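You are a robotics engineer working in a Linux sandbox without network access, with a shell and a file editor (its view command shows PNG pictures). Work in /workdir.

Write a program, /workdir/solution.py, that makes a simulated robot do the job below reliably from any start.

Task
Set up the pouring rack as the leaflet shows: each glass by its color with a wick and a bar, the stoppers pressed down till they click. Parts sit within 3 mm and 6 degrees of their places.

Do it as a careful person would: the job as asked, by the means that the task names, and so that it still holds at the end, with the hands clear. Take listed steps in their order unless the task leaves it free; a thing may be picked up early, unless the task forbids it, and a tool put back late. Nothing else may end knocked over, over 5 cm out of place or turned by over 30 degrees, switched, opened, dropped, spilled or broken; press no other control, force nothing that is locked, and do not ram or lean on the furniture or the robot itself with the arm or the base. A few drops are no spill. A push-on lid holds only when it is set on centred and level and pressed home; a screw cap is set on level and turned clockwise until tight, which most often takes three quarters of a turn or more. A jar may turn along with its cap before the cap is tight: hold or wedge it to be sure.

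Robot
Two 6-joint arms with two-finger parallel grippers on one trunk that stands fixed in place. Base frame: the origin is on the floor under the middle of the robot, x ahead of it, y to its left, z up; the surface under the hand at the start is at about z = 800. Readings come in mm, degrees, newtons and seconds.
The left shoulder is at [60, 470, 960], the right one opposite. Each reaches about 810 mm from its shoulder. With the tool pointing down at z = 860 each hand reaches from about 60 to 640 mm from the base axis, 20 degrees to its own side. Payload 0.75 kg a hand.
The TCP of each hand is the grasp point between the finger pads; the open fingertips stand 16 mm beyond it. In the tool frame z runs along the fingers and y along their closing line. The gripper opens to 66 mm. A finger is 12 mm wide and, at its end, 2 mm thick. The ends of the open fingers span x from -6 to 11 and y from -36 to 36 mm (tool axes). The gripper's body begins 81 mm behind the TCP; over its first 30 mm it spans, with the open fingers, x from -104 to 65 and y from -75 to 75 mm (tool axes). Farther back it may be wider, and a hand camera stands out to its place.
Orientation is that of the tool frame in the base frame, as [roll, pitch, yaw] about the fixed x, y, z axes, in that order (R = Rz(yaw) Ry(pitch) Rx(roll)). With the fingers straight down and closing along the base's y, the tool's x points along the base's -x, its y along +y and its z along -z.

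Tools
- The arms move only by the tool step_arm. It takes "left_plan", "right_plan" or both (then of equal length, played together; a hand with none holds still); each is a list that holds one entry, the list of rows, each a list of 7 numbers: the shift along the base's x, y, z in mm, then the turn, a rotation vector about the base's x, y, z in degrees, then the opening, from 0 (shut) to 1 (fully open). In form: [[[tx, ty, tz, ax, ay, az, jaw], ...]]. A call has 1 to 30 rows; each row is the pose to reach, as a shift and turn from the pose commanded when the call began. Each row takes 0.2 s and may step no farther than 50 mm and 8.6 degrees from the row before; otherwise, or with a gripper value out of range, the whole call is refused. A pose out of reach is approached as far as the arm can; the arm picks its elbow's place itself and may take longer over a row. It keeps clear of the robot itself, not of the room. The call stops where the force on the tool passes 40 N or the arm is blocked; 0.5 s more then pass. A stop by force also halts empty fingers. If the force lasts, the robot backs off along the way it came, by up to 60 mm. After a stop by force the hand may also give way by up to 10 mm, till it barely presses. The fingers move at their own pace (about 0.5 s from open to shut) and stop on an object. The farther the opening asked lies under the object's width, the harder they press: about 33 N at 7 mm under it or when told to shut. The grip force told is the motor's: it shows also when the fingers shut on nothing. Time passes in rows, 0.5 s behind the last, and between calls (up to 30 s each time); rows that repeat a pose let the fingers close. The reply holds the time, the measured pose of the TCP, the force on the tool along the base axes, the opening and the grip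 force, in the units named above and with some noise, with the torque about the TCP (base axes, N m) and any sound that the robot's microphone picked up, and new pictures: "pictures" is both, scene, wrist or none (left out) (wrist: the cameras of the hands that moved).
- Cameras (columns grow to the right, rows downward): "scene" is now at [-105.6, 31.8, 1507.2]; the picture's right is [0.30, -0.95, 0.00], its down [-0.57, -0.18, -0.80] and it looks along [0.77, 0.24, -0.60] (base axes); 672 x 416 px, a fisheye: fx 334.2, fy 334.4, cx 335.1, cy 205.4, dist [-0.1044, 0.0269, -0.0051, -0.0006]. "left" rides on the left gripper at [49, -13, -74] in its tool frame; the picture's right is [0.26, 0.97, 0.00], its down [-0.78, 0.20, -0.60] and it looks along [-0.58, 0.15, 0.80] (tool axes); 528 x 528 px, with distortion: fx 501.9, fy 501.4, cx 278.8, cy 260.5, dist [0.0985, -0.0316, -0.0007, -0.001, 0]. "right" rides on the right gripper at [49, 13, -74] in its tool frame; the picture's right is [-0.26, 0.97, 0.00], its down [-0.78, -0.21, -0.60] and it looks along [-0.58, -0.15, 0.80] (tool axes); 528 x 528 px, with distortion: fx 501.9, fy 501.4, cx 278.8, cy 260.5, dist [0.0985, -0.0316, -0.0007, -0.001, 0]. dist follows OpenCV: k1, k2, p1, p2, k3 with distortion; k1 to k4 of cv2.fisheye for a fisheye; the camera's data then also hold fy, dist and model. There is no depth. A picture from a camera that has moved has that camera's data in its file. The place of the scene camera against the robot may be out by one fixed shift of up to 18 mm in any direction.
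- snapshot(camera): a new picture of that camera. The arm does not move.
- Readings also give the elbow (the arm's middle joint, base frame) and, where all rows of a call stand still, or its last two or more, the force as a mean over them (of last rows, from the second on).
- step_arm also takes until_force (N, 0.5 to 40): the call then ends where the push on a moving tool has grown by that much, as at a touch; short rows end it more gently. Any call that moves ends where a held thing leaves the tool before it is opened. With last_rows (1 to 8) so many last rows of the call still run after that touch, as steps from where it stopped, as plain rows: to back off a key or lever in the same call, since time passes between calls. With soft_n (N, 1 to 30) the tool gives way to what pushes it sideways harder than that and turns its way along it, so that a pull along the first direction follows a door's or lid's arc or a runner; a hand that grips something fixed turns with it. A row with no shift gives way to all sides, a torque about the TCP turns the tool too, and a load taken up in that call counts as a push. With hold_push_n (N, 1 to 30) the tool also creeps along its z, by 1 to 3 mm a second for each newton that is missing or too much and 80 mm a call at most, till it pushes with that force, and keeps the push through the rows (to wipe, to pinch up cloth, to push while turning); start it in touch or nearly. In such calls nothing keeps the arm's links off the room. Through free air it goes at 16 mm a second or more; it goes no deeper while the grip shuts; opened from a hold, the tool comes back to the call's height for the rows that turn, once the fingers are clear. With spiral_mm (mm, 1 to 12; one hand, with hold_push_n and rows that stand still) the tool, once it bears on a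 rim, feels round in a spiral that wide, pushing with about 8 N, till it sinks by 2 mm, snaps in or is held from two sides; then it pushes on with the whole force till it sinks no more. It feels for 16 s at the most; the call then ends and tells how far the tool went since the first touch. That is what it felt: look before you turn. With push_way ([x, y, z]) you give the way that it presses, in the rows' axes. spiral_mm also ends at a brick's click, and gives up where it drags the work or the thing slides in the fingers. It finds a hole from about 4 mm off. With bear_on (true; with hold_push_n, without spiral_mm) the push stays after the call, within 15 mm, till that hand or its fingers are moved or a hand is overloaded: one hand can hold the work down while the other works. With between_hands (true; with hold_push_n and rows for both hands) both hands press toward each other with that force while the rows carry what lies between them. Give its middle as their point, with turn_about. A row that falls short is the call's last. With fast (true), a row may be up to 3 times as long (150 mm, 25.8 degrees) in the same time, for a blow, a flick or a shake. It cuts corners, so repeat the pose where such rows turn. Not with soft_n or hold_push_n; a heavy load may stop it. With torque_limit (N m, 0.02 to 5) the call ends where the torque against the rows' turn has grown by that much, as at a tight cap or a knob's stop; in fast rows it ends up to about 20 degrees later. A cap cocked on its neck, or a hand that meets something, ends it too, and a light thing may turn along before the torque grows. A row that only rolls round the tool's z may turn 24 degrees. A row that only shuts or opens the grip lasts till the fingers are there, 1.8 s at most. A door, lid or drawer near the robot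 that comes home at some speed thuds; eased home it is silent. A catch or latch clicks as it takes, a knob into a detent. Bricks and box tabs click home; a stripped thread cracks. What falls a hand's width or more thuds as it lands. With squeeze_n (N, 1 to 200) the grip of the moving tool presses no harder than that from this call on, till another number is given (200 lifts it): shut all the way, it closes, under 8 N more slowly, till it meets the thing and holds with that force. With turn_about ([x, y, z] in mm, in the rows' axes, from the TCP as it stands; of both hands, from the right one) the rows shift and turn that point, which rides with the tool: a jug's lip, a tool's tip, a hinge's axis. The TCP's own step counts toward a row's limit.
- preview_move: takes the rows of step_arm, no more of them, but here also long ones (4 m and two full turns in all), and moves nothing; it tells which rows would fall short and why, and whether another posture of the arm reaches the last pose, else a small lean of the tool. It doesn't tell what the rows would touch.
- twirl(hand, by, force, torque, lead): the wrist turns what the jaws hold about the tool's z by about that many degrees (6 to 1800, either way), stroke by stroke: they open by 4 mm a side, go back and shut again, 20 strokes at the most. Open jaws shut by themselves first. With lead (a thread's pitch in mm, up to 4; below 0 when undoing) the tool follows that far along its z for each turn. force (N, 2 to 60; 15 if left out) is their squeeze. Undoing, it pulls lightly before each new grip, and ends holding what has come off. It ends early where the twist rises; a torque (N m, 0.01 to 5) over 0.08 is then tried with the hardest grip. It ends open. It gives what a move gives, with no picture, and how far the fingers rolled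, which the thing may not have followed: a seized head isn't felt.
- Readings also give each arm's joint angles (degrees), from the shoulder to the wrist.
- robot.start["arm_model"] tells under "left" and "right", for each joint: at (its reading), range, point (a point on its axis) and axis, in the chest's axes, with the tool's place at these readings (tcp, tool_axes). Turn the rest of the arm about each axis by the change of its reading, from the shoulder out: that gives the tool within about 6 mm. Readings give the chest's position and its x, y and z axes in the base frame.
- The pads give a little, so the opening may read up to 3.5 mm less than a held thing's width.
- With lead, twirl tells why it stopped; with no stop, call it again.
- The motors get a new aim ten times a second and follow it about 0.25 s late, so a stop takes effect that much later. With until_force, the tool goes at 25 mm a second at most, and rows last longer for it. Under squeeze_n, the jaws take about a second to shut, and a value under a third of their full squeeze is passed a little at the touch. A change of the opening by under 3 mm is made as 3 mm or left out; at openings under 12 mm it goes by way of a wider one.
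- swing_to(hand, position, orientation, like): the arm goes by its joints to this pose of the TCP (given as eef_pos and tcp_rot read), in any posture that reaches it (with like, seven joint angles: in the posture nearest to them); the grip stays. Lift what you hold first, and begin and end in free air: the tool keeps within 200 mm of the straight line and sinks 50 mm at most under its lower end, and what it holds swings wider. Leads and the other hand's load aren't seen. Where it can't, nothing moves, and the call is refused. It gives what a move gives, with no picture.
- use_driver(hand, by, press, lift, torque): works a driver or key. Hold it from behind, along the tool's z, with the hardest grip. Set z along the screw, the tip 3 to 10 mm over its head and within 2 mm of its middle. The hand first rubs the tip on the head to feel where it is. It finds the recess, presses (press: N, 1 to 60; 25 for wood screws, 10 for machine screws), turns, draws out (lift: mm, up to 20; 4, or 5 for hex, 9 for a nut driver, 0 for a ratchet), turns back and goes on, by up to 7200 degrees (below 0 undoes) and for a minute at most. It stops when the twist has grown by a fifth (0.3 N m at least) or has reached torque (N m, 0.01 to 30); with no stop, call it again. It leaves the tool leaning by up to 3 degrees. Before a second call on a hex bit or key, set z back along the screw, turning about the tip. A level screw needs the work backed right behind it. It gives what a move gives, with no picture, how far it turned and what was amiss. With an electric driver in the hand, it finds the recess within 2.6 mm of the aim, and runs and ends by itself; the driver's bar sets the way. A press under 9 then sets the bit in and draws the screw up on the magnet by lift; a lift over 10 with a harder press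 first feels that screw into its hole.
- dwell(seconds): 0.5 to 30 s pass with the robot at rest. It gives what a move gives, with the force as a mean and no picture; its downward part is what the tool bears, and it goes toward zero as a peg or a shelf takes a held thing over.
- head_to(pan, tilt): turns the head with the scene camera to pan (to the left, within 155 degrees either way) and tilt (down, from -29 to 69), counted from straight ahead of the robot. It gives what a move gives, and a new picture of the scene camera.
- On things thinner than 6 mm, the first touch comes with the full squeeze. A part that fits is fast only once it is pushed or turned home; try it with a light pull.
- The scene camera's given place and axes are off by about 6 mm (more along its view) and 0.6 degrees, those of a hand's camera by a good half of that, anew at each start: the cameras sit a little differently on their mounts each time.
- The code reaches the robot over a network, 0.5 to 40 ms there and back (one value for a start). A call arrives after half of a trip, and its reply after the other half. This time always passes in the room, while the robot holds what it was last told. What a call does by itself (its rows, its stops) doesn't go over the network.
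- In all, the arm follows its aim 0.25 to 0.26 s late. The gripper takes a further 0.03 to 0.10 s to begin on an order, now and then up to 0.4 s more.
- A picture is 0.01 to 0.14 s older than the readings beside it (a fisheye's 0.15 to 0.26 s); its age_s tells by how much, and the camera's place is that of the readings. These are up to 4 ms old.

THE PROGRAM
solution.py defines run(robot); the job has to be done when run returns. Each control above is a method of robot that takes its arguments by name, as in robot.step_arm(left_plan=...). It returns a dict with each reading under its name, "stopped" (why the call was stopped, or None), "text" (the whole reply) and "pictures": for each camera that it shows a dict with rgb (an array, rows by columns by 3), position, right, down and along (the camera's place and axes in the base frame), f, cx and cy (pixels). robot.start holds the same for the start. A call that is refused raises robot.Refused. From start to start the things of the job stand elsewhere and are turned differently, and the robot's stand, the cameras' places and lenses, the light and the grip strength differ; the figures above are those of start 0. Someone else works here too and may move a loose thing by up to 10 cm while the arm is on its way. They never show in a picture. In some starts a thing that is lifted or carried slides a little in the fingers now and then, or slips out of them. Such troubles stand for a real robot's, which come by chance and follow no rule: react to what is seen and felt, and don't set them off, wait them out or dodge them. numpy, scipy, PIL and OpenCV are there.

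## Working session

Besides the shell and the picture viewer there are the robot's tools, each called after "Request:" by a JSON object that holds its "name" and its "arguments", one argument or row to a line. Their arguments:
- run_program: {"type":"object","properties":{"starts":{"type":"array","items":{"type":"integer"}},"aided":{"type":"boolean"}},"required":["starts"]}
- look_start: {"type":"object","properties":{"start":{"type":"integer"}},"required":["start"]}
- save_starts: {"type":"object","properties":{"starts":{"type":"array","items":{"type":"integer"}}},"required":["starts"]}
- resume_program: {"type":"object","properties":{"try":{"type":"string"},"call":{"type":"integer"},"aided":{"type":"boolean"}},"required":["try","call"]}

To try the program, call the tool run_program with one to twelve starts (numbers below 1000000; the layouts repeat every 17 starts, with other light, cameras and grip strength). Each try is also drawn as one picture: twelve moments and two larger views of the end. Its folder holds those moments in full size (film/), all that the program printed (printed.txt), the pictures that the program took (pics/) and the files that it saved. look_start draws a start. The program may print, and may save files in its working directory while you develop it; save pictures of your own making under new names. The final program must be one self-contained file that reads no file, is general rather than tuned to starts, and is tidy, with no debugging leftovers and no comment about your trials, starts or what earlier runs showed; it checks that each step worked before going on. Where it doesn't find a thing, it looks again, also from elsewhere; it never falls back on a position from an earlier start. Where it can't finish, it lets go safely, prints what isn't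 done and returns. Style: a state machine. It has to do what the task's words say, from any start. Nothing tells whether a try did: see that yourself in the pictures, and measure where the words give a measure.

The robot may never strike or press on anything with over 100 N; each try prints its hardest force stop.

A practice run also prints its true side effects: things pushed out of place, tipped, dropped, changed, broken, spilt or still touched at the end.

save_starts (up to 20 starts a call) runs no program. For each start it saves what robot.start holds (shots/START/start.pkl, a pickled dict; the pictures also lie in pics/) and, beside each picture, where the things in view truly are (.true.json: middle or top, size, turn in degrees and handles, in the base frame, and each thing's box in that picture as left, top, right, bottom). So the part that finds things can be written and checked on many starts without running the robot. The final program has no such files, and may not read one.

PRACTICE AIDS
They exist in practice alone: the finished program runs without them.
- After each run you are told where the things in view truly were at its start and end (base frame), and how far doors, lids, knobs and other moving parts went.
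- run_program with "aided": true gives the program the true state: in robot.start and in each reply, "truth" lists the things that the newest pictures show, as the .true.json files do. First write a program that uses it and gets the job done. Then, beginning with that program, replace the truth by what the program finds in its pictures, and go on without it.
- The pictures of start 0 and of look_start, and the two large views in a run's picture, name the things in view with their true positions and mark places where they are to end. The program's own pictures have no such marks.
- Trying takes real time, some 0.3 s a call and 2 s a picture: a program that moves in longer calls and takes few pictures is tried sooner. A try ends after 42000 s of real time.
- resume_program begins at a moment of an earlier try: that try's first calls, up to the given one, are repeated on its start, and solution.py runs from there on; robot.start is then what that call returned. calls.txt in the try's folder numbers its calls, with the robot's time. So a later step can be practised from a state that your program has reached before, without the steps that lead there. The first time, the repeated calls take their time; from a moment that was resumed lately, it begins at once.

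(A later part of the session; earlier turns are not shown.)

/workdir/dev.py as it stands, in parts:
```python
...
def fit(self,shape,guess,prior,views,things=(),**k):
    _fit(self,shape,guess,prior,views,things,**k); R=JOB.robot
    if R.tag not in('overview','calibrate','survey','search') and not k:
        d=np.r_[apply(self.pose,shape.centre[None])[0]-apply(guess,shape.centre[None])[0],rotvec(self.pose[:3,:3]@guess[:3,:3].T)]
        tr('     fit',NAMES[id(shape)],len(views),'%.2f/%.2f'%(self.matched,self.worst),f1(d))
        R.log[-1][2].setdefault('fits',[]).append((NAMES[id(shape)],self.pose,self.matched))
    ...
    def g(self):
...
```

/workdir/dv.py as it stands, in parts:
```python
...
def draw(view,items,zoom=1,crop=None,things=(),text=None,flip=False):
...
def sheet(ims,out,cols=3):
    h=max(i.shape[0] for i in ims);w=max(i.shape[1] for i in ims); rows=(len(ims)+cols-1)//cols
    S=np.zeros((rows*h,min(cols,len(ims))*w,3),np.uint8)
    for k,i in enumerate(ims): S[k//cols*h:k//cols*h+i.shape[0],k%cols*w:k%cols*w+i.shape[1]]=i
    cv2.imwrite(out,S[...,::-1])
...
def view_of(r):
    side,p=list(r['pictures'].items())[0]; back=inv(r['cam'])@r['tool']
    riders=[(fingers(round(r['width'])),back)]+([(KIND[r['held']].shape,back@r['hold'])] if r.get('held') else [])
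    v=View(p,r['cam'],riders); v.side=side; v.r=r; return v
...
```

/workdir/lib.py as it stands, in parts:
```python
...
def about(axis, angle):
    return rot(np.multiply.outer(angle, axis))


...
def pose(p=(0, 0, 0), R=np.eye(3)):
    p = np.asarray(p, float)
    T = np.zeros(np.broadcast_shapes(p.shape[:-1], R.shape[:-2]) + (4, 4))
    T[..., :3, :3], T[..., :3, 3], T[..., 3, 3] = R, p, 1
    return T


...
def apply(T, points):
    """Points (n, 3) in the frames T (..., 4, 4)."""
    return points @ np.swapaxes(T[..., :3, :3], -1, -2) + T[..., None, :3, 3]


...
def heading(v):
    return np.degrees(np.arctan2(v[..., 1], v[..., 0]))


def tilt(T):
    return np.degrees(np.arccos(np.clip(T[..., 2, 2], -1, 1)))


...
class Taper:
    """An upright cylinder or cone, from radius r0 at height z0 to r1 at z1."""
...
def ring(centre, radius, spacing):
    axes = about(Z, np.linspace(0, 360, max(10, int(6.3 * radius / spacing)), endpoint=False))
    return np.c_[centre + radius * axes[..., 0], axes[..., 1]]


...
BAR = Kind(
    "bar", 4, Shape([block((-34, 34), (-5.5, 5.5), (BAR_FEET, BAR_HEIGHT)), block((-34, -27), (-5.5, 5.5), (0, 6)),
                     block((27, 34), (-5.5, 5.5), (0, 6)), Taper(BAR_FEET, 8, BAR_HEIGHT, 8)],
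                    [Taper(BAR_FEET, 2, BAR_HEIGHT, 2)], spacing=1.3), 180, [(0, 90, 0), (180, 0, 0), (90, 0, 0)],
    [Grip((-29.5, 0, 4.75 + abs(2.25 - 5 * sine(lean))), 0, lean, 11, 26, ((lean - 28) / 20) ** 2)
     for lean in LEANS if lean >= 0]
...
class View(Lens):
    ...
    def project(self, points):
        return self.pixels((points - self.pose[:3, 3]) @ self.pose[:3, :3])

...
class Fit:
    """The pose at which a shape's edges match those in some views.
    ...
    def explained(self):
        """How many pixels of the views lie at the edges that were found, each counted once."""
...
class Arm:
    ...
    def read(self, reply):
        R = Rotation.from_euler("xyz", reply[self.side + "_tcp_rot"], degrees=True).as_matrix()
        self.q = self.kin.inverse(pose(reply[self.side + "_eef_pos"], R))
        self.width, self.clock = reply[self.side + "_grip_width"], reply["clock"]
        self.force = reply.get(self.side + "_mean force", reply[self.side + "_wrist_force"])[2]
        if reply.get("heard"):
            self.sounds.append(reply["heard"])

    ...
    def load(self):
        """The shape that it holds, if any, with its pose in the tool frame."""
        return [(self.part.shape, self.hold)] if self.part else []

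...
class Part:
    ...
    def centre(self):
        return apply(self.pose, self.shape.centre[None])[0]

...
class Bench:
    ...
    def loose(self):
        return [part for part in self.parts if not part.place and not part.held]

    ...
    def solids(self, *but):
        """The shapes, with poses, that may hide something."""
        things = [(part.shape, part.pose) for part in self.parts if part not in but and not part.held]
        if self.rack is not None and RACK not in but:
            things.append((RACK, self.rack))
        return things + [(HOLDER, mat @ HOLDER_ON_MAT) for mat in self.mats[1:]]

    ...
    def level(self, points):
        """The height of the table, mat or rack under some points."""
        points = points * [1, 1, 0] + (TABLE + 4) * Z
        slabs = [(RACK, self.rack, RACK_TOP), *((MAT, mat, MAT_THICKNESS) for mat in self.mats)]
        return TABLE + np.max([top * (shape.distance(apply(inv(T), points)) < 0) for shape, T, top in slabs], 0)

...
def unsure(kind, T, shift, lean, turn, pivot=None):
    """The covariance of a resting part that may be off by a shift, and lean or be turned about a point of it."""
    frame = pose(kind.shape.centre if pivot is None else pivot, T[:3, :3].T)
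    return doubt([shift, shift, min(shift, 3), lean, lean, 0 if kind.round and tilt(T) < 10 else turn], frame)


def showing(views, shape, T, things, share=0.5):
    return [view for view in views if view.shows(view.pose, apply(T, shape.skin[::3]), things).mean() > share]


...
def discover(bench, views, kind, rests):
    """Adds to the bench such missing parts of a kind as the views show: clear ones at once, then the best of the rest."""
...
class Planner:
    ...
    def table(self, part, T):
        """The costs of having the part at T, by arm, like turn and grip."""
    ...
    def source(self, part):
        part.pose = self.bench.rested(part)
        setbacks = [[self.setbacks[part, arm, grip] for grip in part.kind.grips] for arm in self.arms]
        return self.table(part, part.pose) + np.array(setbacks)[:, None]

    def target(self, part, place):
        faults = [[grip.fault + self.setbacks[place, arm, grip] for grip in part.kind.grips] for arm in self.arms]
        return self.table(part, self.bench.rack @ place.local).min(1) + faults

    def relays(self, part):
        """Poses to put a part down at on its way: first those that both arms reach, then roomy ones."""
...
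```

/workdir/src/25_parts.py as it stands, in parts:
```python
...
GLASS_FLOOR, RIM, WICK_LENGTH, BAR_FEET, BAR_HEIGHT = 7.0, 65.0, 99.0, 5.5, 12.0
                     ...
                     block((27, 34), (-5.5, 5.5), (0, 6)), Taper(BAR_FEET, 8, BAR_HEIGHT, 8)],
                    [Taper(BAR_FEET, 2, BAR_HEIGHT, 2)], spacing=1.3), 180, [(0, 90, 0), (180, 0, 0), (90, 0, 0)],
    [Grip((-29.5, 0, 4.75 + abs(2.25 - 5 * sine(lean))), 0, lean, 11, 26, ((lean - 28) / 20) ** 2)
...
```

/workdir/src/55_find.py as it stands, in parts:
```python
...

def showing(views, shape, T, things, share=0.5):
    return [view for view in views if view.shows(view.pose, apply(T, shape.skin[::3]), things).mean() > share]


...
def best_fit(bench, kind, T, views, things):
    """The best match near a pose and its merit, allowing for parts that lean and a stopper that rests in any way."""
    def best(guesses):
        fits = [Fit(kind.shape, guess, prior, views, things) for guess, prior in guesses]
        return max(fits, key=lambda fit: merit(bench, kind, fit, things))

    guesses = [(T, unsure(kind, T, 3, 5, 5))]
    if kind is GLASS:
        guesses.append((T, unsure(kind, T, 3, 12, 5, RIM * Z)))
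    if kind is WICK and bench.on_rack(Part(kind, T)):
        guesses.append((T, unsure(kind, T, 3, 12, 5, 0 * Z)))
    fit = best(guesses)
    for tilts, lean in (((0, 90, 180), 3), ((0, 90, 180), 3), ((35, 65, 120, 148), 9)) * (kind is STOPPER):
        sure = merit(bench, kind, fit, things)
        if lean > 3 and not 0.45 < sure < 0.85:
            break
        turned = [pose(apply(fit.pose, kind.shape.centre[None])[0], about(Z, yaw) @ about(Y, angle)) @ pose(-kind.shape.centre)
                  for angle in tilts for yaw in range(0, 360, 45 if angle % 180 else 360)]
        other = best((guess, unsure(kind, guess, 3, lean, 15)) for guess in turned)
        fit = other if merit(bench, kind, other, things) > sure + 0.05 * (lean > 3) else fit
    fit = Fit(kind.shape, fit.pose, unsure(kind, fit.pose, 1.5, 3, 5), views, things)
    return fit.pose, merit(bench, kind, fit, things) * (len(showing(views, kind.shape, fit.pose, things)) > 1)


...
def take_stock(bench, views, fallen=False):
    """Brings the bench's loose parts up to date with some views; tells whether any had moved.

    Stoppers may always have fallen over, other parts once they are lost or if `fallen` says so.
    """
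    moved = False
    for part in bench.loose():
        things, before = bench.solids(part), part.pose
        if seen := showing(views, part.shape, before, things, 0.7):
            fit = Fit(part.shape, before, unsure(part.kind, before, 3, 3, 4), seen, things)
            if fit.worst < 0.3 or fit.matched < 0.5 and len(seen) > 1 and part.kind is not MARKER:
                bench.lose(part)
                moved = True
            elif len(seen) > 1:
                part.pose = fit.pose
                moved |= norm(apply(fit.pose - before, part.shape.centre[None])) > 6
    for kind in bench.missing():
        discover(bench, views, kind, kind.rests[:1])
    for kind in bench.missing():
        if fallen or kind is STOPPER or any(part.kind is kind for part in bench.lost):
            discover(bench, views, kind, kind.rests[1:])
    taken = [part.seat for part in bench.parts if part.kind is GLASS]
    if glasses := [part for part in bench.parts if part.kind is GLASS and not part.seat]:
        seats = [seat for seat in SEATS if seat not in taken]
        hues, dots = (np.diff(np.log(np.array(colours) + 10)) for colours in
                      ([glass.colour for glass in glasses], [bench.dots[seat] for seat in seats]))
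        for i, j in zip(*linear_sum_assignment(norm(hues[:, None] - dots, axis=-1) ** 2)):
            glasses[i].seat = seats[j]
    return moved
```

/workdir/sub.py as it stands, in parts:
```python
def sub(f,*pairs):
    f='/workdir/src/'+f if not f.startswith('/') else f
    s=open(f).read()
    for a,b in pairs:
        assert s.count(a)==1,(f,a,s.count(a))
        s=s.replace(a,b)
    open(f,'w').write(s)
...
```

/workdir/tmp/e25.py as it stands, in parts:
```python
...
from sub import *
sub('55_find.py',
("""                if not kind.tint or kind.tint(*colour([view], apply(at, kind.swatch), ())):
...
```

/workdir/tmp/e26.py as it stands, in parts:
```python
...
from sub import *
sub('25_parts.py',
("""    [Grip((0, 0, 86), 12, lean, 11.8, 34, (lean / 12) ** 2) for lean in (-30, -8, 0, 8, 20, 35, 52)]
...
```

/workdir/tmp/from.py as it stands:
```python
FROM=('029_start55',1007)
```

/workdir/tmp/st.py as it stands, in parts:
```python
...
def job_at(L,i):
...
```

View /workdir/tmp/a.png

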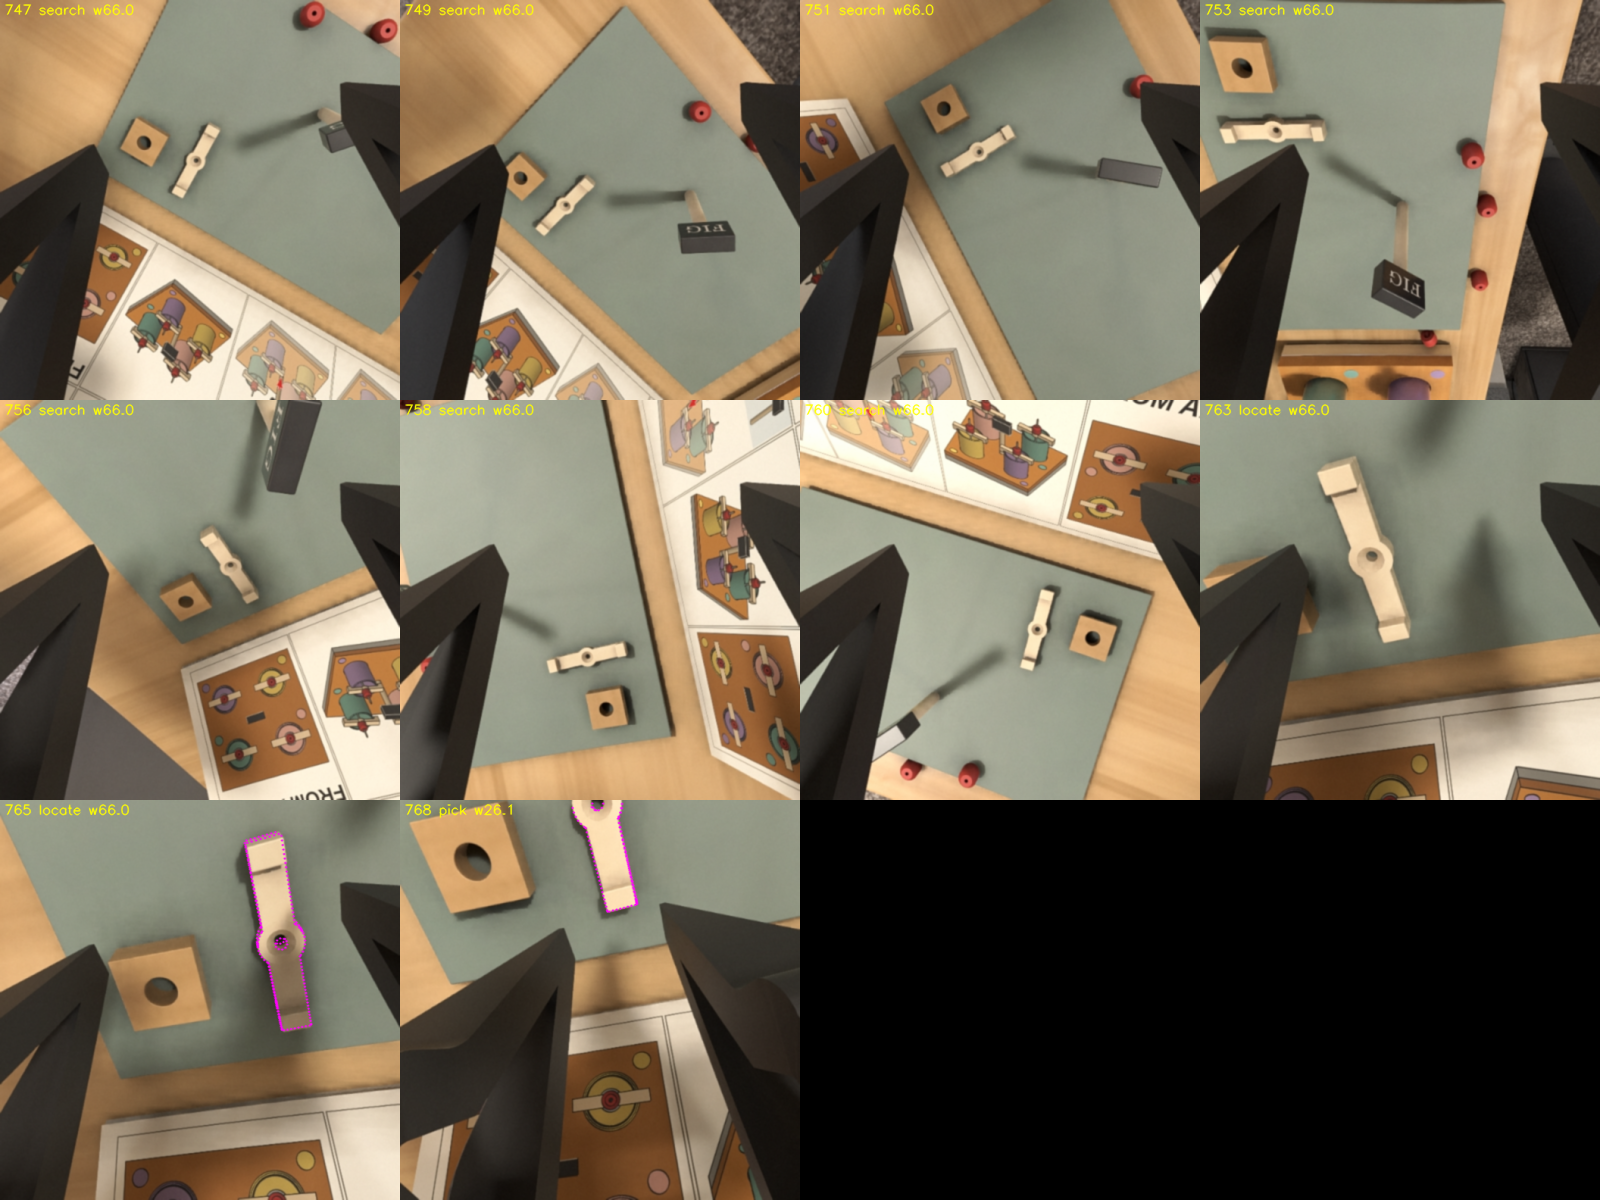

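```bash
cd /workdir/tmp; export OMP_NUM_THREADS=1 OPENBLAS_NUM_THREADS=1; grep -n -A12 "DROP bar" ../runs/032_start66/trace.txt >/dev/null; grep -n "locate@.*bar\|DROP bar" ../runs/032_start*/trace.txt | cut -c9-140; cat > f1.py <<'E'
from st import *
L=load('032_start55'); J=job_at(L,760); b=J.bench
p=[p for p in b.parts if p.kind is BAR and not p.place and p.pose[1,3]<-400][0]; b.parts.remove(p)
c=pose(BAR.shape.centre)
ims=[]
for a,z in ((744,760),(761,765)):
    views=showing([view_of(r) for n,kw,r,t in L[a:z+1] if 'cam' in r],p.shape,p.pose,b.solids())
    for roll in (0,90,180,270):
        G=p.pose@c@pose(R=about(X,roll))@inv(c)
        f=Fit(BAR.shape,G,unsure(BAR,G,3,5,5),views,b.solids())
        print(a,len(views),roll,'%.2f %.2f'%(f.matched,f.worst),f.explained(),apply(f.pose,BAR.shape.skin)[:,2].min().round(1),tilt(f.pose).round())
        if roll==180 and a>760:
            for v in views:
                cc=v.project(apply(f.pose,BAR.shape.centre[None]))[0]
                ims.append(draw(v,[(BAR.shape,f.pose),(ring(5.5*Z,5,1),f.pose)],4,(cc,70)))
sheet(ims,'a.png',2)
E
python3 f1.py
```

```text
032_start54/trace.txt:225:locate@503 purple bar right w11 lean 0 from [ 423. -260.  814.] tilt 1.0 to bar of the purple seat
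032_start54/trace.txt:251:locate@547 teal bar right w11 lean 0 from [ 423. -200.  814.] tilt 1.0 to bar of the teal seat
032_start54/trace.txt:295:locate@601 teal bar right w11 lean 35 from [426. -17. 882.] tilt 1.0 to bar of the teal seat
032_start54/trace.txt:322:locate@644 pink bar right w11 lean 35 from [ 417. -118.  811.] tilt 7.0 to bar of the pink seat
032_start54/trace.txt:330:DROP bar 659
032_start54/trace.txt:335:locate@679 yellow bar right w11 lean 24 from [ 416. -118.  811.] tilt 9.0 to bar of the yellow seat
032_start54/trace.txt:362:locate@721 pink bar right w11 lean 0 from [ 450. -339.  814.] tilt 3.0 to [ 430. -290.  808.]
032_start54/trace.txt:376:locate@745 pink bar right w11 lean 35 from [ 428. -290.  815.] tilt 2.0 to bar of the pink seat
032_start55/trace.txt:316:locate@613 purple bar right w11 lean 0 from [ 517. -409.  815.] tilt 0.0 to bar of the purple seat
032_start55/trace.txt:342:locate@654 yellow bar right w11 lean 0 from [ 481. -340.  814.] tilt 1.0 to bar of the yellow seat
032_start55/trace.txt:358:locate@680 pink bar right w11 lean 24 from [ 479. -256.  811.] tilt 8.0 to bar of the pink seat
032_start55/trace.txt:383:locate@724 teal bar right w11 lean 0 from [ 481. -459.  814.] tilt 0.0 to bar of the teal seat
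032_start55/trace.txt:389:DROP bar 740
032_start55/trace.txt:394:locate@760 teal bar right w11 lean 12 from [ 484. -485.  814.] tilt 6.0 to bar of the teal seat
032_start55/trace.txt:419:locate@802 yellow bar right w11 lean 24 from [370.  61. 814.] tilt 0.0 to bar of the yellow seat
032_start63/trace.txt:250:locate@554 yellow bar right w11 lean 12 from [ 456. -278.  814.] tilt 1.0 to bar of the yellow seat
032_start63/trace.txt:276:locate@598 pink bar right w11 lean 35 from [ 477. -324.  814.] tilt 3.0 to bar of the pink seat
032_start63/trace.txt:301:locate@643 teal bar right w11 lean 24 from [ 450. -176.  814.] tilt 1.0 to bar of the teal seat
032_start63/trace.txt:327:locate@689 purple bar right w11 lean 0 from [ 480. -416.  813.] tilt 0.0 to bar of the purple seat
032_start63/trace.txt:333:DROP bar 705
032_start63/trace.txt:338:locate@725 purple bar right w11 lean 0 from [ 478. -416.  814.] tilt 1.0 to bar of the purple seat
032_start64/trace.txt:194:locate@469 purple bar right w11 lean 12 from [ 430. -316.  814.] tilt 1.0 to bar of the purple seat
032_start64/trace.txt:203:DROP bar 488
032_start64/trace.txt:208:locate@507 purple bar right w11 lean 12 from [ 428. -317.  815.] tilt 1.0 to bar of the purple seat
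032_start64/trace.txt:236:locate@553 teal bar right w11 lean 24 from [ 461. -181.  814.] tilt 0.0 to bar of the teal seat
032_start64/trace.txt:262:locate@598 yellow bar right w11 lean 24 from [ 452. -243.  814.] tilt 3.0 to bar of the yellow seat
032_start64/trace.txt:287:locate@644 pink bar right w11 lean 24 from [ 431. -398.  814.] tilt 4.0 to bar of the pink seat
032_start64/trace.txt:330:locate@704 pink bar right w11 lean 35 from [413.  21. 883.] tilt 4.0 to bar of the pink seat
032_start65/trace.txt:202:locate@475 pink bar right w11 lean 24 from [ 460. -401.  814.] tilt 2.0 to bar of the pink seat
032_start65/trace.txt:208:DROP bar 493
032_start65/trace.txt:213:locate@513 purple bar right w11 lean 24 from [ 456. -404.  814.] tilt 1.0 to bar of the purple seat
032_start65/trace.txt:238:locate@556 pink bar right w11 lean 24 from [ 499. -329.  814.] tilt 0.0 to bar of the pink seat
032_start65/trace.txt:265:locate@611 yellow bar right w11 lean 0 from [ 490. -185.  814.] tilt 1.0 to bar of the yellow seat
032_start65/trace.txt:273:locate@638 yellow bar right w11 lean -30 from [ 455. -210.  814.] tilt 1.0 to [ 440. -370.  808.]
032_start65/trace.txt:291:locate@662 yellow bar right w11 lean 24 from [ 440. -370.  814.] tilt 0.0 to bar of the yellow seat
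032_start65/trace.txt:317:locate@706 teal bar right w11 lean -30 from [ 485. -264.  814.] tilt 1.0 to [ 450. -350.  808.]
032_start65/trace.txt:334:locate@730 teal bar right w11 lean 24 from [ 450. -350.  814.] tilt 0.0 to bar of the teal seat
032_start66/trace.txt:217:locate@497 teal bar right w11 lean 12 from [ 475. -368.  814.] tilt 2.0 to bar of the teal seat
032_start66/trace.txt:225:DROP bar 515
032_start66/trace.txt:230:locate@536 purple bar right w11 lean 0 from [ 475. -249.  814.] tilt 0.0 to bar of the purple seat
032_start66/trace.txt:258:locate@584 teal bar right w11 lean 24 from [ 476. -342.  814.] tilt 1.0 to bar of the teal seat
032_start66/trace.txt:285:locate@627 pink bar right w11 lean 24 from [ 509. -316.  814.] tilt 1.0 to bar of the pink seat
032_start66/trace.txt:310:locate@668 yellow bar right w11 lean 12 from [ 482. -163.  811.] tilt 10.0 to bar of the yellow seat
744 7 0 0.72 0.49 9287 800.6 6.0
744 7 90 0.49 0.31 7020 805.5 90.0
744 7 180 0.86 0.77 11807 807.4 180.0
744 7 270 0.46 0.37 7735 805.2 101.0
761 2 0 0.70 0.58 5927 800.5 5.0
761 2 90 0.46 0.33 4242 805.3 90.0
761 2 180 0.89 0.88 8519 807.3 180.0
761 2 270 0.41 0.28 4555 802.1 95.0
```

View /workdir/tmp/a.png

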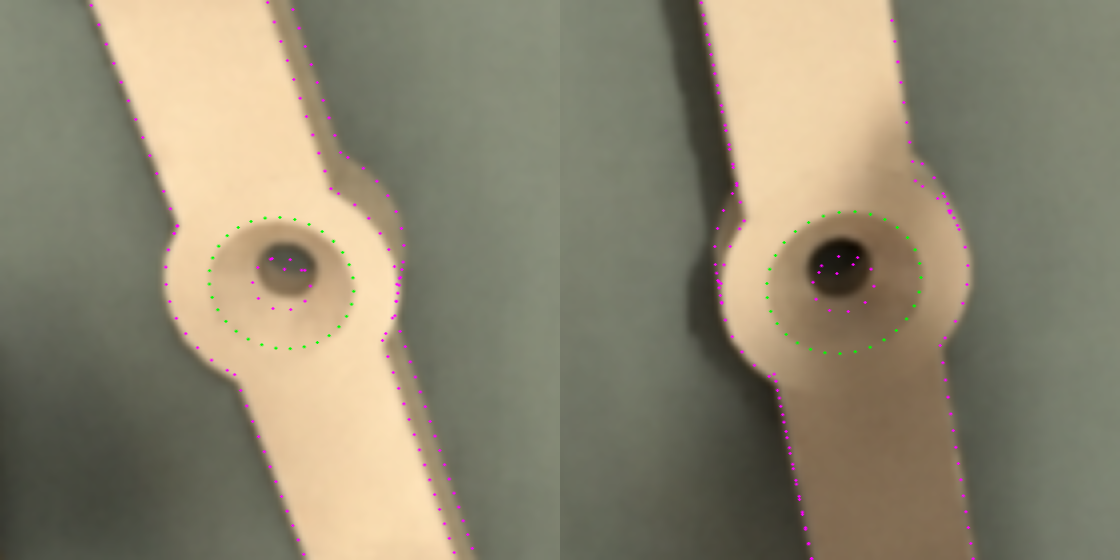

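```bash
cd /workdir; export OMP_NUM_THREADS=1 OPENBLAS_NUM_THREADS=1; cp -r src tmp/src_032; python3 - <<'E'
from sub import *
sub('25_parts.py',("""                    [Taper(BAR_FEET, 2, BAR_HEIGHT, 2)], spacing=1.3), 180, [(0, 90, 0), (180, 0, 0), (90, 0, 0)],""",
"""                    [Taper(BAR_FEET, 2, BAR_HEIGHT, 2), Taper(BAR_FEET, 5, 11, 2)], spacing=1.3),
    180, [(0, 90, 0), (180, 0, 0), (90, 0, 0)],"""))
sub('55_find.py',("""def showing(""",'''def rolls(kind, T):
    """The pose and, for a bar, which looks much the same from all sides, those rolled about its length."""
    centre = pose(kind.shape.centre)
    return T @ centre @ pose(R=about(X, np.arange(0, 360, 90 if kind is BAR else 360))) @ inv(centre)


def showing('''),
("""    guesses = [(T, unsure(kind, T, 3, 5, 5))]
""","""    guesses = [(guess, unsure(kind, guess, 3, 5, 5)) for guess in rolls(kind, T)]
"""),
("""            fit = Fit(part.shape, before, unsure(part.kind, before, 3, 3, 4), seen, things)
""","""            fit = max((Fit(part.shape, T, unsure(part.kind, T, 3, 3, 4), seen, things)
                       for T in rolls(part.kind, before)), key=lambda fit: fit.matched)
"""),
("""                moved |= norm(apply(fit.pose - before, part.shape.centre[None])) > 6
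""","""                moved |= norm(apply(fit.pose - before, part.shape.centre[None])) > 6 or tilt(inv(before) @ fit.pose) > 45
"""))
E
python3 build.py rec.py dev.py; cd tmp; cat > f2.py <<'E'
from st import *
import glob
for run in sys.argv[1:]:
    L=load(run); out=[]
    idx=[i for i,(n,kw,r,t) in enumerate(L) if t=='locate' and any(f[0]=='bar' for f in r.get('fits',[]))]
    for i in idx:
        j=i
        while L[j][3]=='locate': j-=1
        J=job_at(L,j); b=J.bench
        views=[view_of(r) for n,kw,r,t in L[j+1:i+1] if 'cam' in r]
        for p in b.loose():
            if p.kind is BAR and len(seen:=showing(views,p.shape,p.pose,b.solids(p),0.7))>1:
                m=[Fit(p.shape,T,unsure(BAR,T,3,3,4),seen,b.solids(p)).matched for T in rolls(BAR,p.pose)]
                out.append('%.2f/%.2f%s'%(m[0],max(m[1:]),'!' if max(m[1:])>m[0]-.05 else ''))
    print(run,*out)
E
nproc; ls ../runs | grep -E "^(029|032)" | xargs -P 4 -n 3 python3 f2.py
```

```text
1
029_start57 0.84/0.57 0.86/0.49 0.93/0.61 0.91/0.61 0.93/0.55
029_start58 0.90/0.60 0.91/0.61 0.86/0.54 0.90/0.68
029_start59 0.94/0.60 0.88/0.59 0.89/0.61
029_start54 0.88/0.72 0.87/0.70 0.87/0.60 0.81/0.52 0.89/0.54
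029_start55 0.87/0.56 0.94/0.61 0.85/0.57 0.89/0.49
029_start56 0.87/0.56 0.85/0.55 0.95/0.58 0.89/0.59 0.93/0.64
029_start60 0.75/0.62 0.83/0.73 0.74/0.63 0.81/0.71 0.84/0.69 0.96/0.64 0.80/0.51 0.93/0.59 0.85/0.56 0.83/0.51
029_start61 0.81/0.73 0.83/0.56 0.92/0.61 0.93/0.61 0.77/0.59
029_start62 0.80/0.67 0.83/0.64 0.92/0.71 0.88/0.70 0.83/0.65 0.94/0.56 0.91/0.59 0.87/0.50 0.84/0.46 0.91/0.53
029_start39 0.91/0.61 0.93/0.56 0.86/0.54 0.95/0.56 0.07/0.09! 0.06/0.06! 0.06/0.06!
029_start45 0.90/0.73 0.85/0.61 0.79/0.68 0.93/0.70 0.83/0.66 0.84/0.63 0.83/0.54 0.91/0.48 0.84/0.59 0.89/0.57
029_start49 0.89/0.70 0.89/0.70 0.91/0.69 0.84/0.54 0.84/0.57 0.92/0.58 0.83/0.55 0.92/0.52
032_start54 0.88/0.53 0.88/0.52 0.86/0.56 0.96/0.62 0.83/0.56 0.89/0.62
032_start55 0.89/0.55 0.91/0.57 0.84/0.48 0.92/0.63 0.70/0.87! 0.84/0.51
032_start63 0.83/0.56 0.86/0.58 0.95/0.59 0.93/0.58 0.93/0.61
032_start64 0.87/0.61 0.89/0.60 0.90/0.61 0.85/0.54 0.74/0.51 0.69/0.51
032_start65 0.95/0.60 0.94/0.61 0.87/0.54 0.90/0.36 0.81/0.52 0.72/0.41 0.89/0.55
032_start66 0.86/0.67 0.85/0.57 0.91/0.59 0.78/0.81! 0.74/0.55 0.92/0.58
```

```bash
cd /workdir/tmp; export OMP_NUM_THREADS=1 OPENBLAS_NUM_THREADS=1; python3 - <<'E'
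s=open('f2.py').read()
s=s.replace("m=[Fit(p.shape,T,unsure(BAR,T,3,3,4),seen,b.solids(p)).matched for T in rolls(BAR,p.pose)]","F=[Fit(p.shape,T,unsure(BAR,T,3,3,4),seen,b.solids(p)) for T in rolls(BAR,p.pose)[::2]]; m=[f.matched for f in F]; sk=[apply(f.pose,p.shape.skin) for f in F]; sk=[np.sort(b.level(s)-s[:,2])[-8] for s in sk]")
s=s.replace("out.append('%.2f/%.2f%s'%(m[0],max(m[1:]),'!' if max(m[1:])>m[0]-.05 else ''))","out.append('%+.2f|%.2f|%.0f,%.0f'%(m[0]-m[1],F[0].explained()/max(F[1].explained(),1),*sk))")
open('f3.py','w').write(s)
E
python3 f3.py 032_start55 032_start66 029_start60 029_start61 029_start45 029_start62 032_start54
```

```text
032_start55 +0.34|1.19|-0,-5 +0.34|1.24|0,-5 +0.36|1.31|-1,-2 +0.29|1.25|1,-5 -0.17|0.65|7,0 +0.33|1.31|1,-5
032_start66 +0.29|1.28|1,0 +0.27|1.15|1,-5 +0.32|1.24|1,-4 -0.03|0.76|5,-0 +0.18|1.05|-1,-6 +0.34|1.20|-0,-1
029_start60 +0.13|1.05|1,-4 +0.10|0.99|0,0 +0.11|1.06|1,-4 +0.17|1.02|0,-0 +0.15|1.08|0,1 +0.32|1.24|1,-4 +0.29|1.40|1,-4 +0.34|1.30|1,-5 +0.29|1.21|0,-5 +0.32|1.32|1,-5
029_start61 +0.25|1.22|-0,-1 +0.27|1.24|-1,-7 +0.30|1.22|0,-5 +0.32|1.23|0,-5 +0.18|1.25|-2,1
029_start45 +0.18|1.00|1,0 +0.32|1.42|1,1 +0.11|1.02|1,-4 +0.24|1.11|1,1 +0.17|1.06|1,1 +0.21|1.10|1,0 +0.29|1.38|0,-4 +0.50|1.74|0,2 +0.25|1.31|0,-5 +0.32|1.25|0,-5
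029_start62 +0.13|1.03|-0,-5 +0.27|1.18|-0,-0 +0.36|1.44|-0,0 +0.18|1.11|-0,-6 +0.18|1.08|-1,-0 +0.38|1.34|1,-5 +0.32|1.18|0,-5 +0.38|1.54|1,1 +0.39|1.48|1,2 +0.38|1.40|1,-4
032_start54 +0.35|1.35|1,-5 +0.36|1.37|-46,-52 +0.30|1.20|-0,-1 +0.34|1.27|1,-0 +0.27|1.28|0,-5 +0.27|1.14|-0,-6
```

```bash
cd /workdir; export OMP_NUM_THREADS=1 OPENBLAS_NUM_THREADS=1; cp tmp/src_032/55_find.py src/; python3 - <<'E'
from sub import *
sub('55_find.py',("""def showing(""",'''def side_up(kind, T, views, things):
    """The pose; that of a bar, which looks much alike from all sides, rolled about its length as it matches best."""
    if kind is not BAR:
        return T
    centre = pose(BAR.shape.centre)
    rolls = T @ centre @ pose(R=about(X, np.arange(0, 360, 90))) @ inv(centre)
    fits = [Fit(BAR.shape, roll, unsure(BAR, roll, 3, 5, 5), views, things) for roll in rolls]
    return rolls[np.argmax([fit.matched * fit.explained() for fit in fits])]


def showing('''),
("""    guesses = [(T, unsure(kind, T, 3, 5, 5))]
""","""    T = side_up(kind, T, views, things)
    guesses = [(T, unsure(kind, T, 3, 5, 5))]
"""),
("""            fit = Fit(part.shape, before, unsure(part.kind, before, 3, 3, 4), seen, things)
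""","""            T = side_up(part.kind, before, seen, things)
            fit = Fit(part.shape, T, unsure(part.kind, T, 3, 3, 4), seen, things)
"""),
("""                moved |= norm(apply(fit.pose - before, part.shape.centre[None])) > 6
""","""                moved |= norm(apply(fit.pose - before, part.shape.centre[None])) > 6 or tilt(inv(before) @ T) > 45
"""))
E
echo "FROM=('032_start55',744)" > tmp/from.py; python3 build.py rec.py dev.py tmp/from.py exp_from.py; cd tmp; cat b1.py | head -30; python3 - <<'E'
from st import *
L=load('032_start55'); J=job_at(L,744); print([(p.kind.name,bool(p.place)) for p in J.bench.parts])
E
sed -n 1,3p ../runs/032_start55/calls.txt; sed -n 742,748p ../runs/032_start55/calls.txt | cut -c1-150
```

```text
"""b1.py RUNS: survey benchmark; merits of true and false candidates"""
from st import *
import lib,io
from multiprocessing import Pool
np.set_printoptions(precision=0)
def scene(run):
    L=load(run); i=max(i for i,x in enumerate(L) if x[3]=='survey'); B=L[i][2]['bench']
    b=Bench(); b.rack,b.mats,b.leaflet=B['rack'],B['mats'],B['leaflet']
    views=views_of(L,'survey'); truth=[]; rack=[x for x in L[0][2]['truth'] if x['name']=='pouring rack'][0]
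    G=b.rack@inv(upright([*rack['centre'][:2],800],rack['yaw']+round((heading(b.rack[:3,0])-rack['yaw'])/90)*90))
    for n,kw,r,t in L[:i+1]:
        if t=='survey':
            for x in r.get('truth',[]):
                k=x['name'].split()[-1]
                if k in KIND:
                    c=apply(G,np.array([x['centre']]))[0]
                    if not any(kk==k and norm(c-cc)<6 for kk,cc,_ in truth): truth.append((k,c,x['tilt']))
    b.dots={s:np.ones(3) for s in SEATS}
    return b,views,truth
def one(run):
    b,views,truth=scene(run); cand=[]; _bf=lib.best_fit
    def bf(bench,kind,T,seen,things):
        T,sure=_bf(bench,kind,T,seen,things); cand.append((kind,T,sure,len(seen))); return T,sure
    lib.best_fit=bf; t=time.process_time(); take_stock(b,views); lib.best_fit=_bf
    def true(kind,T): return [x for x in truth if x[0]==kind.name and norm((x[1]-apply(T,kind.shape.centre[None])[0])[:2])<12]
    out=f'{run[2:]} {len(views)}v {time.process_time()-t:.0f}s'
    for kind in KINDS:
        got=[(p,[c for c in cand if c[1] is p.pose][0]) for p in b.parts if p.kind is kind]
        good=[c[2] for p,c in got if true(kind,p.pose)]; bad=[c[2] for c in cand if c[0] is kind and not true(kind,c[1])]
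        out+=f' | {kind.name[0]} {min(good,default=0):.2f} {max(bad,default=0):.2f}'
[('glass', True), ('glass', True), ('bar', False), ('bar', True), ('bar', True), ('stopper', False), ('stopper', False), ('stopper', False), ('stopper', False), ('marker', False), ('wick', True), ('wick', True), ('wick', True), ('glass', True), ('glass', True), ('wick', True)]
1 4.6 s step_arm
2 5.7 s step_arm
3 8.7 s step_arm
742 1242.7 s step_arm
743 1244.1 s step_arm
744 1246.0 s step_arm
745 1247.3 s step_arm
746 1250.7 s step_arm
747 1250.7 s snapshot
748 1252.5 s step_arm
```

Request:
{"name": "resume_program", "arguments": {
  "try": "032_start55",
  "call": 744,
  "aided": true
}}

```text
start 55: the program ran to its end; ended at 1562 s after 114 calls; force stops 0; side effects: none; picture: runs/033_start55/film.png
truly, at the start (base frame, mm): pouring rack middle [430.0, -130.0, 814.0], turned -90.0 degrees; pink votive glass middle [491.0, 39.0, 841.0], turned -77.0 degrees; votive wick middle [357.0, 277.0, 857.0], turned -87.0 degrees; wick bar middle [474.0, -272.0, 811.0], turned -52.0 degrees; teal votive glass middle [502.0, 310.0, 841.0], turned 89.0 degrees; votive wick middle [361.0, 199.0, 857.0], turned -87.0 degrees; wick bar middle [475.0, -355.0, 814.0], turned 0.0 degrees; yellow votive glass middle [459.0, 126.0, 841.0], turned -87.0 degrees; votive wick middle [364.0, 121.0, 857.0], turned -87.0 degrees; wick bar middle [511.0, -424.0, 814.0], turned 137.0 degrees; purple votive glass middle [451.0, 220.0, 841.0], turned -106.0 degrees; votive wick middle [368.0, 43.0, 857.0], turned -87.0 degrees; wick bar middle [475.0, -475.0, 814.0], turned 0.0 degrees; scent marker middle [389.0, -431.0, 857.0], turned -38.0 degrees; wick stopper middle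 [337.0, -482.0, 815.0], turned 115.0 degrees; glass board middle [412.0, 162.0, 804.0], turned -87.0 degrees
truly, at the end (base frame, mm): pouring rack middle [430.0, -130.0, 814.0], turned -90.0 degrees; pink votive glass middle [479.0, -82.0, 849.0], turned -124.0 degrees; wick bar middle [478.0, -82.0, 882.0], turned -91.0 degrees; teal votive glass middle [478.0, -177.0, 849.0], turned -150.0 degrees; votive wick middle [382.0, -81.0, 871.0], turned 124.0 degrees; wick bar middle [382.0, -81.0, 882.0], turned -90.0 degrees; yellow votive glass middle [383.0, -82.0, 849.0], turned -87.0 degrees; votive wick middle [382.0, -178.0, 871.0], turned -55.0 degrees; wick bar middle [383.0, -178.0, 882.0], turned -90.0 degrees; purple votive glass middle [383.0, -178.0, 849.0], turned -45.0 degrees; votive wick middle [478.0, -82.0, 871.0], turned -35.0 degrees; wick bar middle [477.0, -500.0, 814.0], turned 2.0 degrees; scent marker middle [389.0, -431.0, 857.0], turned -38.0 degrees; wick stopper middle [315.0, -338.0, 807.0], turned 154.0 degrees; wick stopper middle [337.0, -482.0, 815.0], turned 115.0 degrees; wick stopper middle [319.0, -429.0, 807.0], turned 154.0 degrees
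Not done: bar of the teal seat, stopper of the teal seat, stopper of the pink seat, stopper of the purple seat, stopper of the yellow seat, marker
```

```bash
cd /workdir/tmp; grep -v "fit " ../runs/033_start55/trace.txt | head -60
```

```text
choose@744
search@744
   cpu 30
choose@776
locate@776 yellow bar right w11 lean 24 from [371.  60. 814.] tilt 0.0 to bar of the yellow seat
pick@783
   close_in off [-1.4 1.3 1.7] rot [-0.0 0.1 0.1] F 1.65 q [ 68.  47.  65. -21.  61. -96.]
   close_in off [0.9 0.3 -0.4] rot [0.1 0.0 0.2] F 0.95 q [ 68.  47.  65. -21.  61. -96.]
   hold@797 [0.9 0.2 0.6 -0.1 -0.3 0.5] w 10.2 
carry@797
   hold@802 [1.0 0.1 0.6 -0.1 -0.3 0.5] w 10.2 
   hold@804 [0.9 0.2 0.7 -0.0 -0.4 0.4] w 10.2 
thread@804
   close_in off [0.6 -0.2 1.5] rot [0.2 0.1 0.3] F 2.13 q [ 38.  16.  97.  28.  54. 120.]
   hold@810 [0.9 0.2 0.7 -0.0 -0.4 0.3] w 10.2 
   lower off [0.9 -1.2 -0.6] dF -0.3
slide@813
   close_in off [-0.3 -0.1 -0.6] rot [0.4 0.0 -0.2] F 1.92 q [ 37.  18. 100.  30.  49. 117.]
   lower off [0.9 -0.6 -0.3] dF 0.4
seat@819
release@819
verify@821
choose@826
   cpu 125
search@826
choose@840
   cpu 135
search@840
choose@856
   cpu 111
finish@856
```

```bash
cd /workdir/tmp; export OMP_NUM_THREADS=1 OPENBLAS_NUM_THREADS=1; cat > f4.py <<'E'
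from st import *
L=load('033_start55'); J=job_at(L,826); b=J.bench; P=J.planner
p=[p for p in b.loose() if p.kind is BAR][0]; print(p.pose)
def lean(g): return round(np.degrees(np.arctan2(g.pose[2,0],-g.pose[2,2])))
print([lean(g) for g in BAR.grips])
s=P.source(p); print(s[1].round(1))
pl=[pl for pl in J.steps[2] if not pl.part][0]; print(P.target(p,pl).round(1))
t=time.time(); R=list(P.relays(p)); print(len(R))
for T in R[:60]:
    c=P.table(p,T).min(1)[1]; print(T[:3,3].round(),tilt(T).round(),heading(T[:3,1]).round(),' '.join('%d:%.1f'%(i,x) for i,x in enumerate(c) if np.isfinite(x)))
print(time.time()-t)
E
python3 f4.py
```

```text
Traceback (most recent call last):
  File "/workdir/tmp/f4.py", line 3, in <module>
    p=[p for p in b.loose() if p.kind is BAR][0]; print(p.pose)
      ~~~~~~~~~~~~~~~~~~~~~~~~~~~~~~~~~~~~~~~^^^
IndexError: list index out of range
```

```bash
cd /workdir/tmp; export OMP_NUM_THREADS=1 OPENBLAS_NUM_THREADS=1; sed -i 's/job_at(L,826)/job_at(L,825)/' f4.py; python3 f4.py
```

```text
[[  -0.      0.18   -0.98  579.65]
 [   1.     -0.     -0.   -339.48]
 [  -0.     -0.98   -0.18  807.29]
 [   0.      0.      0.      1.  ]]
[0, 12, 24, 35, 42, 52, -30, -30, 0, 0, 35, 35, 125, 140, 45, 45, 45, 45]
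[[inf inf inf inf inf inf inf inf inf inf inf inf inf inf inf inf inf inf]
 [inf inf inf inf inf inf inf inf inf inf inf inf inf inf inf inf inf inf]]
[[inf inf inf inf inf inf inf inf inf inf inf inf inf inf inf inf inf inf]
 [3.  1.7 1.2 1.2 1.5 2.4 inf inf inf inf inf inf inf inf inf inf inf inf]]
96
[370.  60. 808.] 0.0 90.0 0:1.6 1:0.8 2:1.1 3:1.5 6:1.8 7:1.6 10:1.9 11:1.9
[370.  60. 808.] 0.0 135.0 0:0.9 1:1.0 2:2.3 8:2.4 9:2.6
[370.  60. 808.] 0.0 180.0 0:1.3 8:2.8 9:3.3
[370.  60. 808.] 0.0 -135.0 6:2.6
[364.  60. 842.] 90.0 90.0 12:0.7 13:0.8
[366.  56. 842.] 90.0 135.0 12:0.7 13:2.0 17:1.6
[370.  54. 842.] 90.0 180.0 14:0.7 15:0.7
[374.  56. 842.] 90.0 -135.0 14:1.3 15:1.4
[376.  60. 842.] 90.0 -90.0 1:0.7 2:0.5 3:0.4 4:0.4 5:0.4
[374.  64. 842.] 90.0 -45.0 2:1.6 3:1.5 4:1.4 5:0.5 10:2.3 14:1.6
[370.  66. 842.] 90.0 -0.0 16:0.7 17:0.7
[366.  64. 842.] 90.0 45.0 4:1.7 5:1.5 16:1.4 17:1.3
[410.  70. 808.] 0.0 90.0 2:1.3 3:1.3 4:1.4 6:2.5 7:1.7 10:1.7 11:2.1
[410.  70. 808.] 0.0 135.0 1:1.3 6:1.8 11:2.1
[410.  70. 808.] 0.0 180.0 
[410.  70. 808.] 0.0 -135.0 
[404.  70. 842.] 90.0 90.0 12:0.9 13:0.8
[406.  66. 842.] 90.0 135.0 12:0.7
[410.  64. 842.] 90.0 180.0 14:0.8 15:0.8
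[414.  66. 842.] 90.0 -135.0 14:1.3 15:1.4
[416.  70. 842.] 90.0 -90.0 1:0.8 2:0.5 3:0.5 4:0.5 5:0.6 10:1.5
[414.  74. 842.] 90.0 -45.0 4:1.6 5:0.4
[410.  76. 842.] 90.0 -0.0 5:1.5 16:0.8 17:0.8
[406.  74. 842.] 90.0 45.0 16:1.4 17:1.3
[360. 100. 808.] 0.0 90.0 2:1.6 3:1.7 7:2.0 10:2.1 11:2.5
[360. 100. 808.] 0.0 135.0 1:0.8 2:1.0 3:1.2 4:2.7 6:1.8 7:1.5 10:1.6 11:1.8
[360. 100. 808.] 0.0 180.0 6:2.0
[360. 100. 808.] 0.0 -135.0 
[354. 100. 842.] 90.0 90.0 12:1.6 13:0.9 17:1.1
[356.  96. 842.] 90.0 135.0 12:0.7 13:1.2
[360.  94. 842.] 90.0 180.0 14:1.0 15:1.0
[364.  96. 842.] 90.0 -135.0 14:0.9 15:0.9
[366. 100. 842.] 90.0 -90.0 1:1.0 2:0.7 3:0.6 4:0.6 5:1.2 10:1.6 14:1.1
[364. 104. 842.] 90.0 -45.0 1:1.4 2:0.8 3:1.0 4:0.8 5:0.4 7:1.8 10:1.8
[360. 106. 842.] 90.0 -0.0 4:1.2 5:0.4 16:1.0 17:1.0
[356. 104. 842.] 90.0 45.0 16:0.9 17:0.9
[450.  70. 808.] 0.0 90.0 2:2.4 3:1.5 4:1.4 7:2.4 10:1.9
[450.  70. 808.] 0.0 135.0 1:1.8 6:2.3
[450.  70. 808.] 0.0 180.0 
[450.  70. 808.] 0.0 -135.0 
[444.  70. 842.] 90.0 90.0 13:0.9
[446.  66. 842.] 90.0 135.0 12:0.8
[450.  64. 842.] 90.0 180.0 14:1.0 15:1.0
[454.  66. 842.] 90.0 -135.0 
[456.  70. 842.] 90.0 -90.0 1:0.9 2:0.6 3:0.5 4:0.6 5:1.8 7:1.6 10:1.4
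[454.  74. 842.] 90.0 -45.0 5:0.5
[450.  76. 842.] 90.0 -0.0 5:1.2 16:1.0 17:1.0
[446.  74. 842.] 90.0 45.0 
[ 490. -330.  808.] 0.0 90.0 0:0.4 6:1.9 8:1.4 9:1.4
[ 490. -330.  808.] 0.0 135.0 0:0.5 1:0.7 6:2.0 7:1.9 8:1.6 9:1.6
[ 490. -330.  808.] 0.0 180.0 0:0.5 1:2.3 6:1.9 7:2.4 8:1.6 9:1.6
[ 490. -330.  808.] 0.0 -135.0 0:0.5 1:0.6 6:1.7 7:1.5 8:1.5 9:1.5
[ 484. -330.  842.] 90.0 90.0 12:1.3 14:0.9 17:1.4
[ 486. -334.  842.] 90.0 135.0 14:0.8 17:0.8
[ 490. -336.  842.] 90.0 180.0 3:0.9 4:0.5 5:0.4 12:0.8 14:2.3 15:2.8
[ 494. -334.  842.] 90.0 -135.0 3:0.5 4:0.5 5:0.4 12:0.6
[ 496. -330.  842.] 90.0 -90.0 5:1.3 14:1.4 17:0.9
[ 494. -326.  842.] 90.0 -45.0 12:1.9 14:0.8 17:0.8
[ 490. -324.  842.] 90.0 -0.0 5:0.5 16:2.8 17:2.3
[ 486. -326.  842.] 90.0 45.0 3:1.5 4:0.6 5:0.4 12:0.7
11.246200323104858
```

```bash
cd /workdir/tmp; export OMP_NUM_THREADS=1 OPENBLAS_NUM_THREADS=1; cat > f5.py <<'E'
from st import *
import lib
L=load('033_start55'); J=job_at(L,825); b=J.bench
p=[p for p in b.loose() if p.kind is BAR][0]; b.parts.remove(p)
ims=[]
for a,z in ((744,776),(827,840)):
    views=[view_of(r) for n,kw,r,t in L[a:z+1] if 'cam' in r]
    seen=showing(views,p.shape,p.pose,b.solids()); f=Fit(p.shape,p.pose,unsure(BAR,p.pose,1.5,3,5),seen,b.solids())
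    e=np.vstack(f.edges); h=np.vstack(f.found)
    print(len(views),len(seen),f.matched,f.worst,(abs(h[:,3])<.9).sum()/(abs(e[:,3])<.9).sum())
    for v in seen[:3]: ims.append(draw(v,[(p.shape,p.pose)],2,(v.project(p.centre[None])[0],100)))
    _bf=lib.best_fit
    def bf(bench,kind,T,seen,things):
        T,sure=_bf(bench,kind,T,seen,things); f=Fit(p.shape,T,unsure(BAR,T,1.5,3,5),seen,things); e=np.vstack(f.edges); h=np.vstack(f.found)
        if sure>.45: print('  ',T[:3,3].round(),tilt(T).round(),len(seen),'%.2f %.2f'%(sure,(abs(h[:,3])<.9).sum()/(abs(e[:,3])<.9).sum()))
        return T,0
    lib.best_fit=bf; discover(b,views,BAR,BAR.rests); lib.best_fit=_bf
sheet(ims,'a.png',3)
E
python3 f5.py
```

```text
14 3 0.5364806866952789 0.44308943089430897 0.2815126050420168
   [371.  60. 808.] 0.0 5 0.91 0.72
   [460.  31. 807.] 94.0 7 0.45 0.15
   [ 495. -222.  825.] 76.0 5 0.59 0.38
   [ 497. -205.  812.] 97.0 5 0.55 0.33
   [ 379. -206.  814.] 90.0 6 0.53 0.27
   [570. -94. 805.] 87.0 3 0.59 0.29
   [586. -53. 808.] 92.0 5 0.65 0.36
   [500.  17. 802.] 86.0 8 0.46 0.27
   [ 556. -295.  813.] 99.0 4 0.56 0.22
   [ 431. -224.  828.] 98.0 6 0.47 0.25
   [371.  60. 808.] 0.0 5 0.91 0.72
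   [370.  60. 808.] 0.0 5 0.90 0.70
   [ 412. -205.  814.] 91.0 6 0.53 0.25
   [ 406. -224.  829.] 98.0 6 0.50 0.32
   [ 580. -208.  804.] 104.0 5 0.61 0.29
   [ 495. -222.  825.] 77.0 5 0.60 0.39
   [ 577. -359.  808.] 101.0 3 0.59 0.23
   [351.   9. 801.] 87.0 5 0.47 0.24
   [ 579. -244.  803.] 101.0 4 0.58 0.25
   [ 575. -299.  811.] 96.0 4 0.56 0.25
   [ 322. -362.  811.] 99.0 3 0.69 0.45
   [492.  33. 805.] 94.0 7 0.50 0.26
   [ 579. -247.  803.] 100.0 4 0.64 0.26
7 7 0.5014611338398597 0.29411764705882354 0.2783018867924528
   [ 496. -209.  812.] 93.0 4 0.53 0.37
   [ 504. -205.  811.] 107.0 4 0.62 0.55
   [ 444. -206.  810.] 109.0 2 0.60 0.31
   [ 418. -207.  804.] 84.0 2 0.59 0.41
   [ 551. -468.  805.] 99.0 5 0.49 0.18
   [ 458. -220.  829.] 3.0 3 0.50 0.26
   [ 483. -485.  819.] 177.0 3 0.96 0.85
   [ 556. -292.  812.] 96.0 7 0.51 0.21
   [ 483. -485.  820.] 177.0 4 0.94 0.82
   [ 577. -408.  806.] 90.0 7 0.53 0.27
   [ 573. -206.  816.] 176.0 4 0.57 0.33
   [ 559. -326.  807.] 94.0 7 0.53 0.21
   [ 578. -305.  808.] 108.0 7 0.57 0.24
   [ 577. -310.  818.] 96.0 6 0.46 0.22
   [ 559. -273.  807.] 94.0 6 0.53 0.21
   [ 576. -496.  811.] 100.0 4 0.59 0.40
   [ 568. -536.  801.] 81.0 2 0.82 0.59
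```

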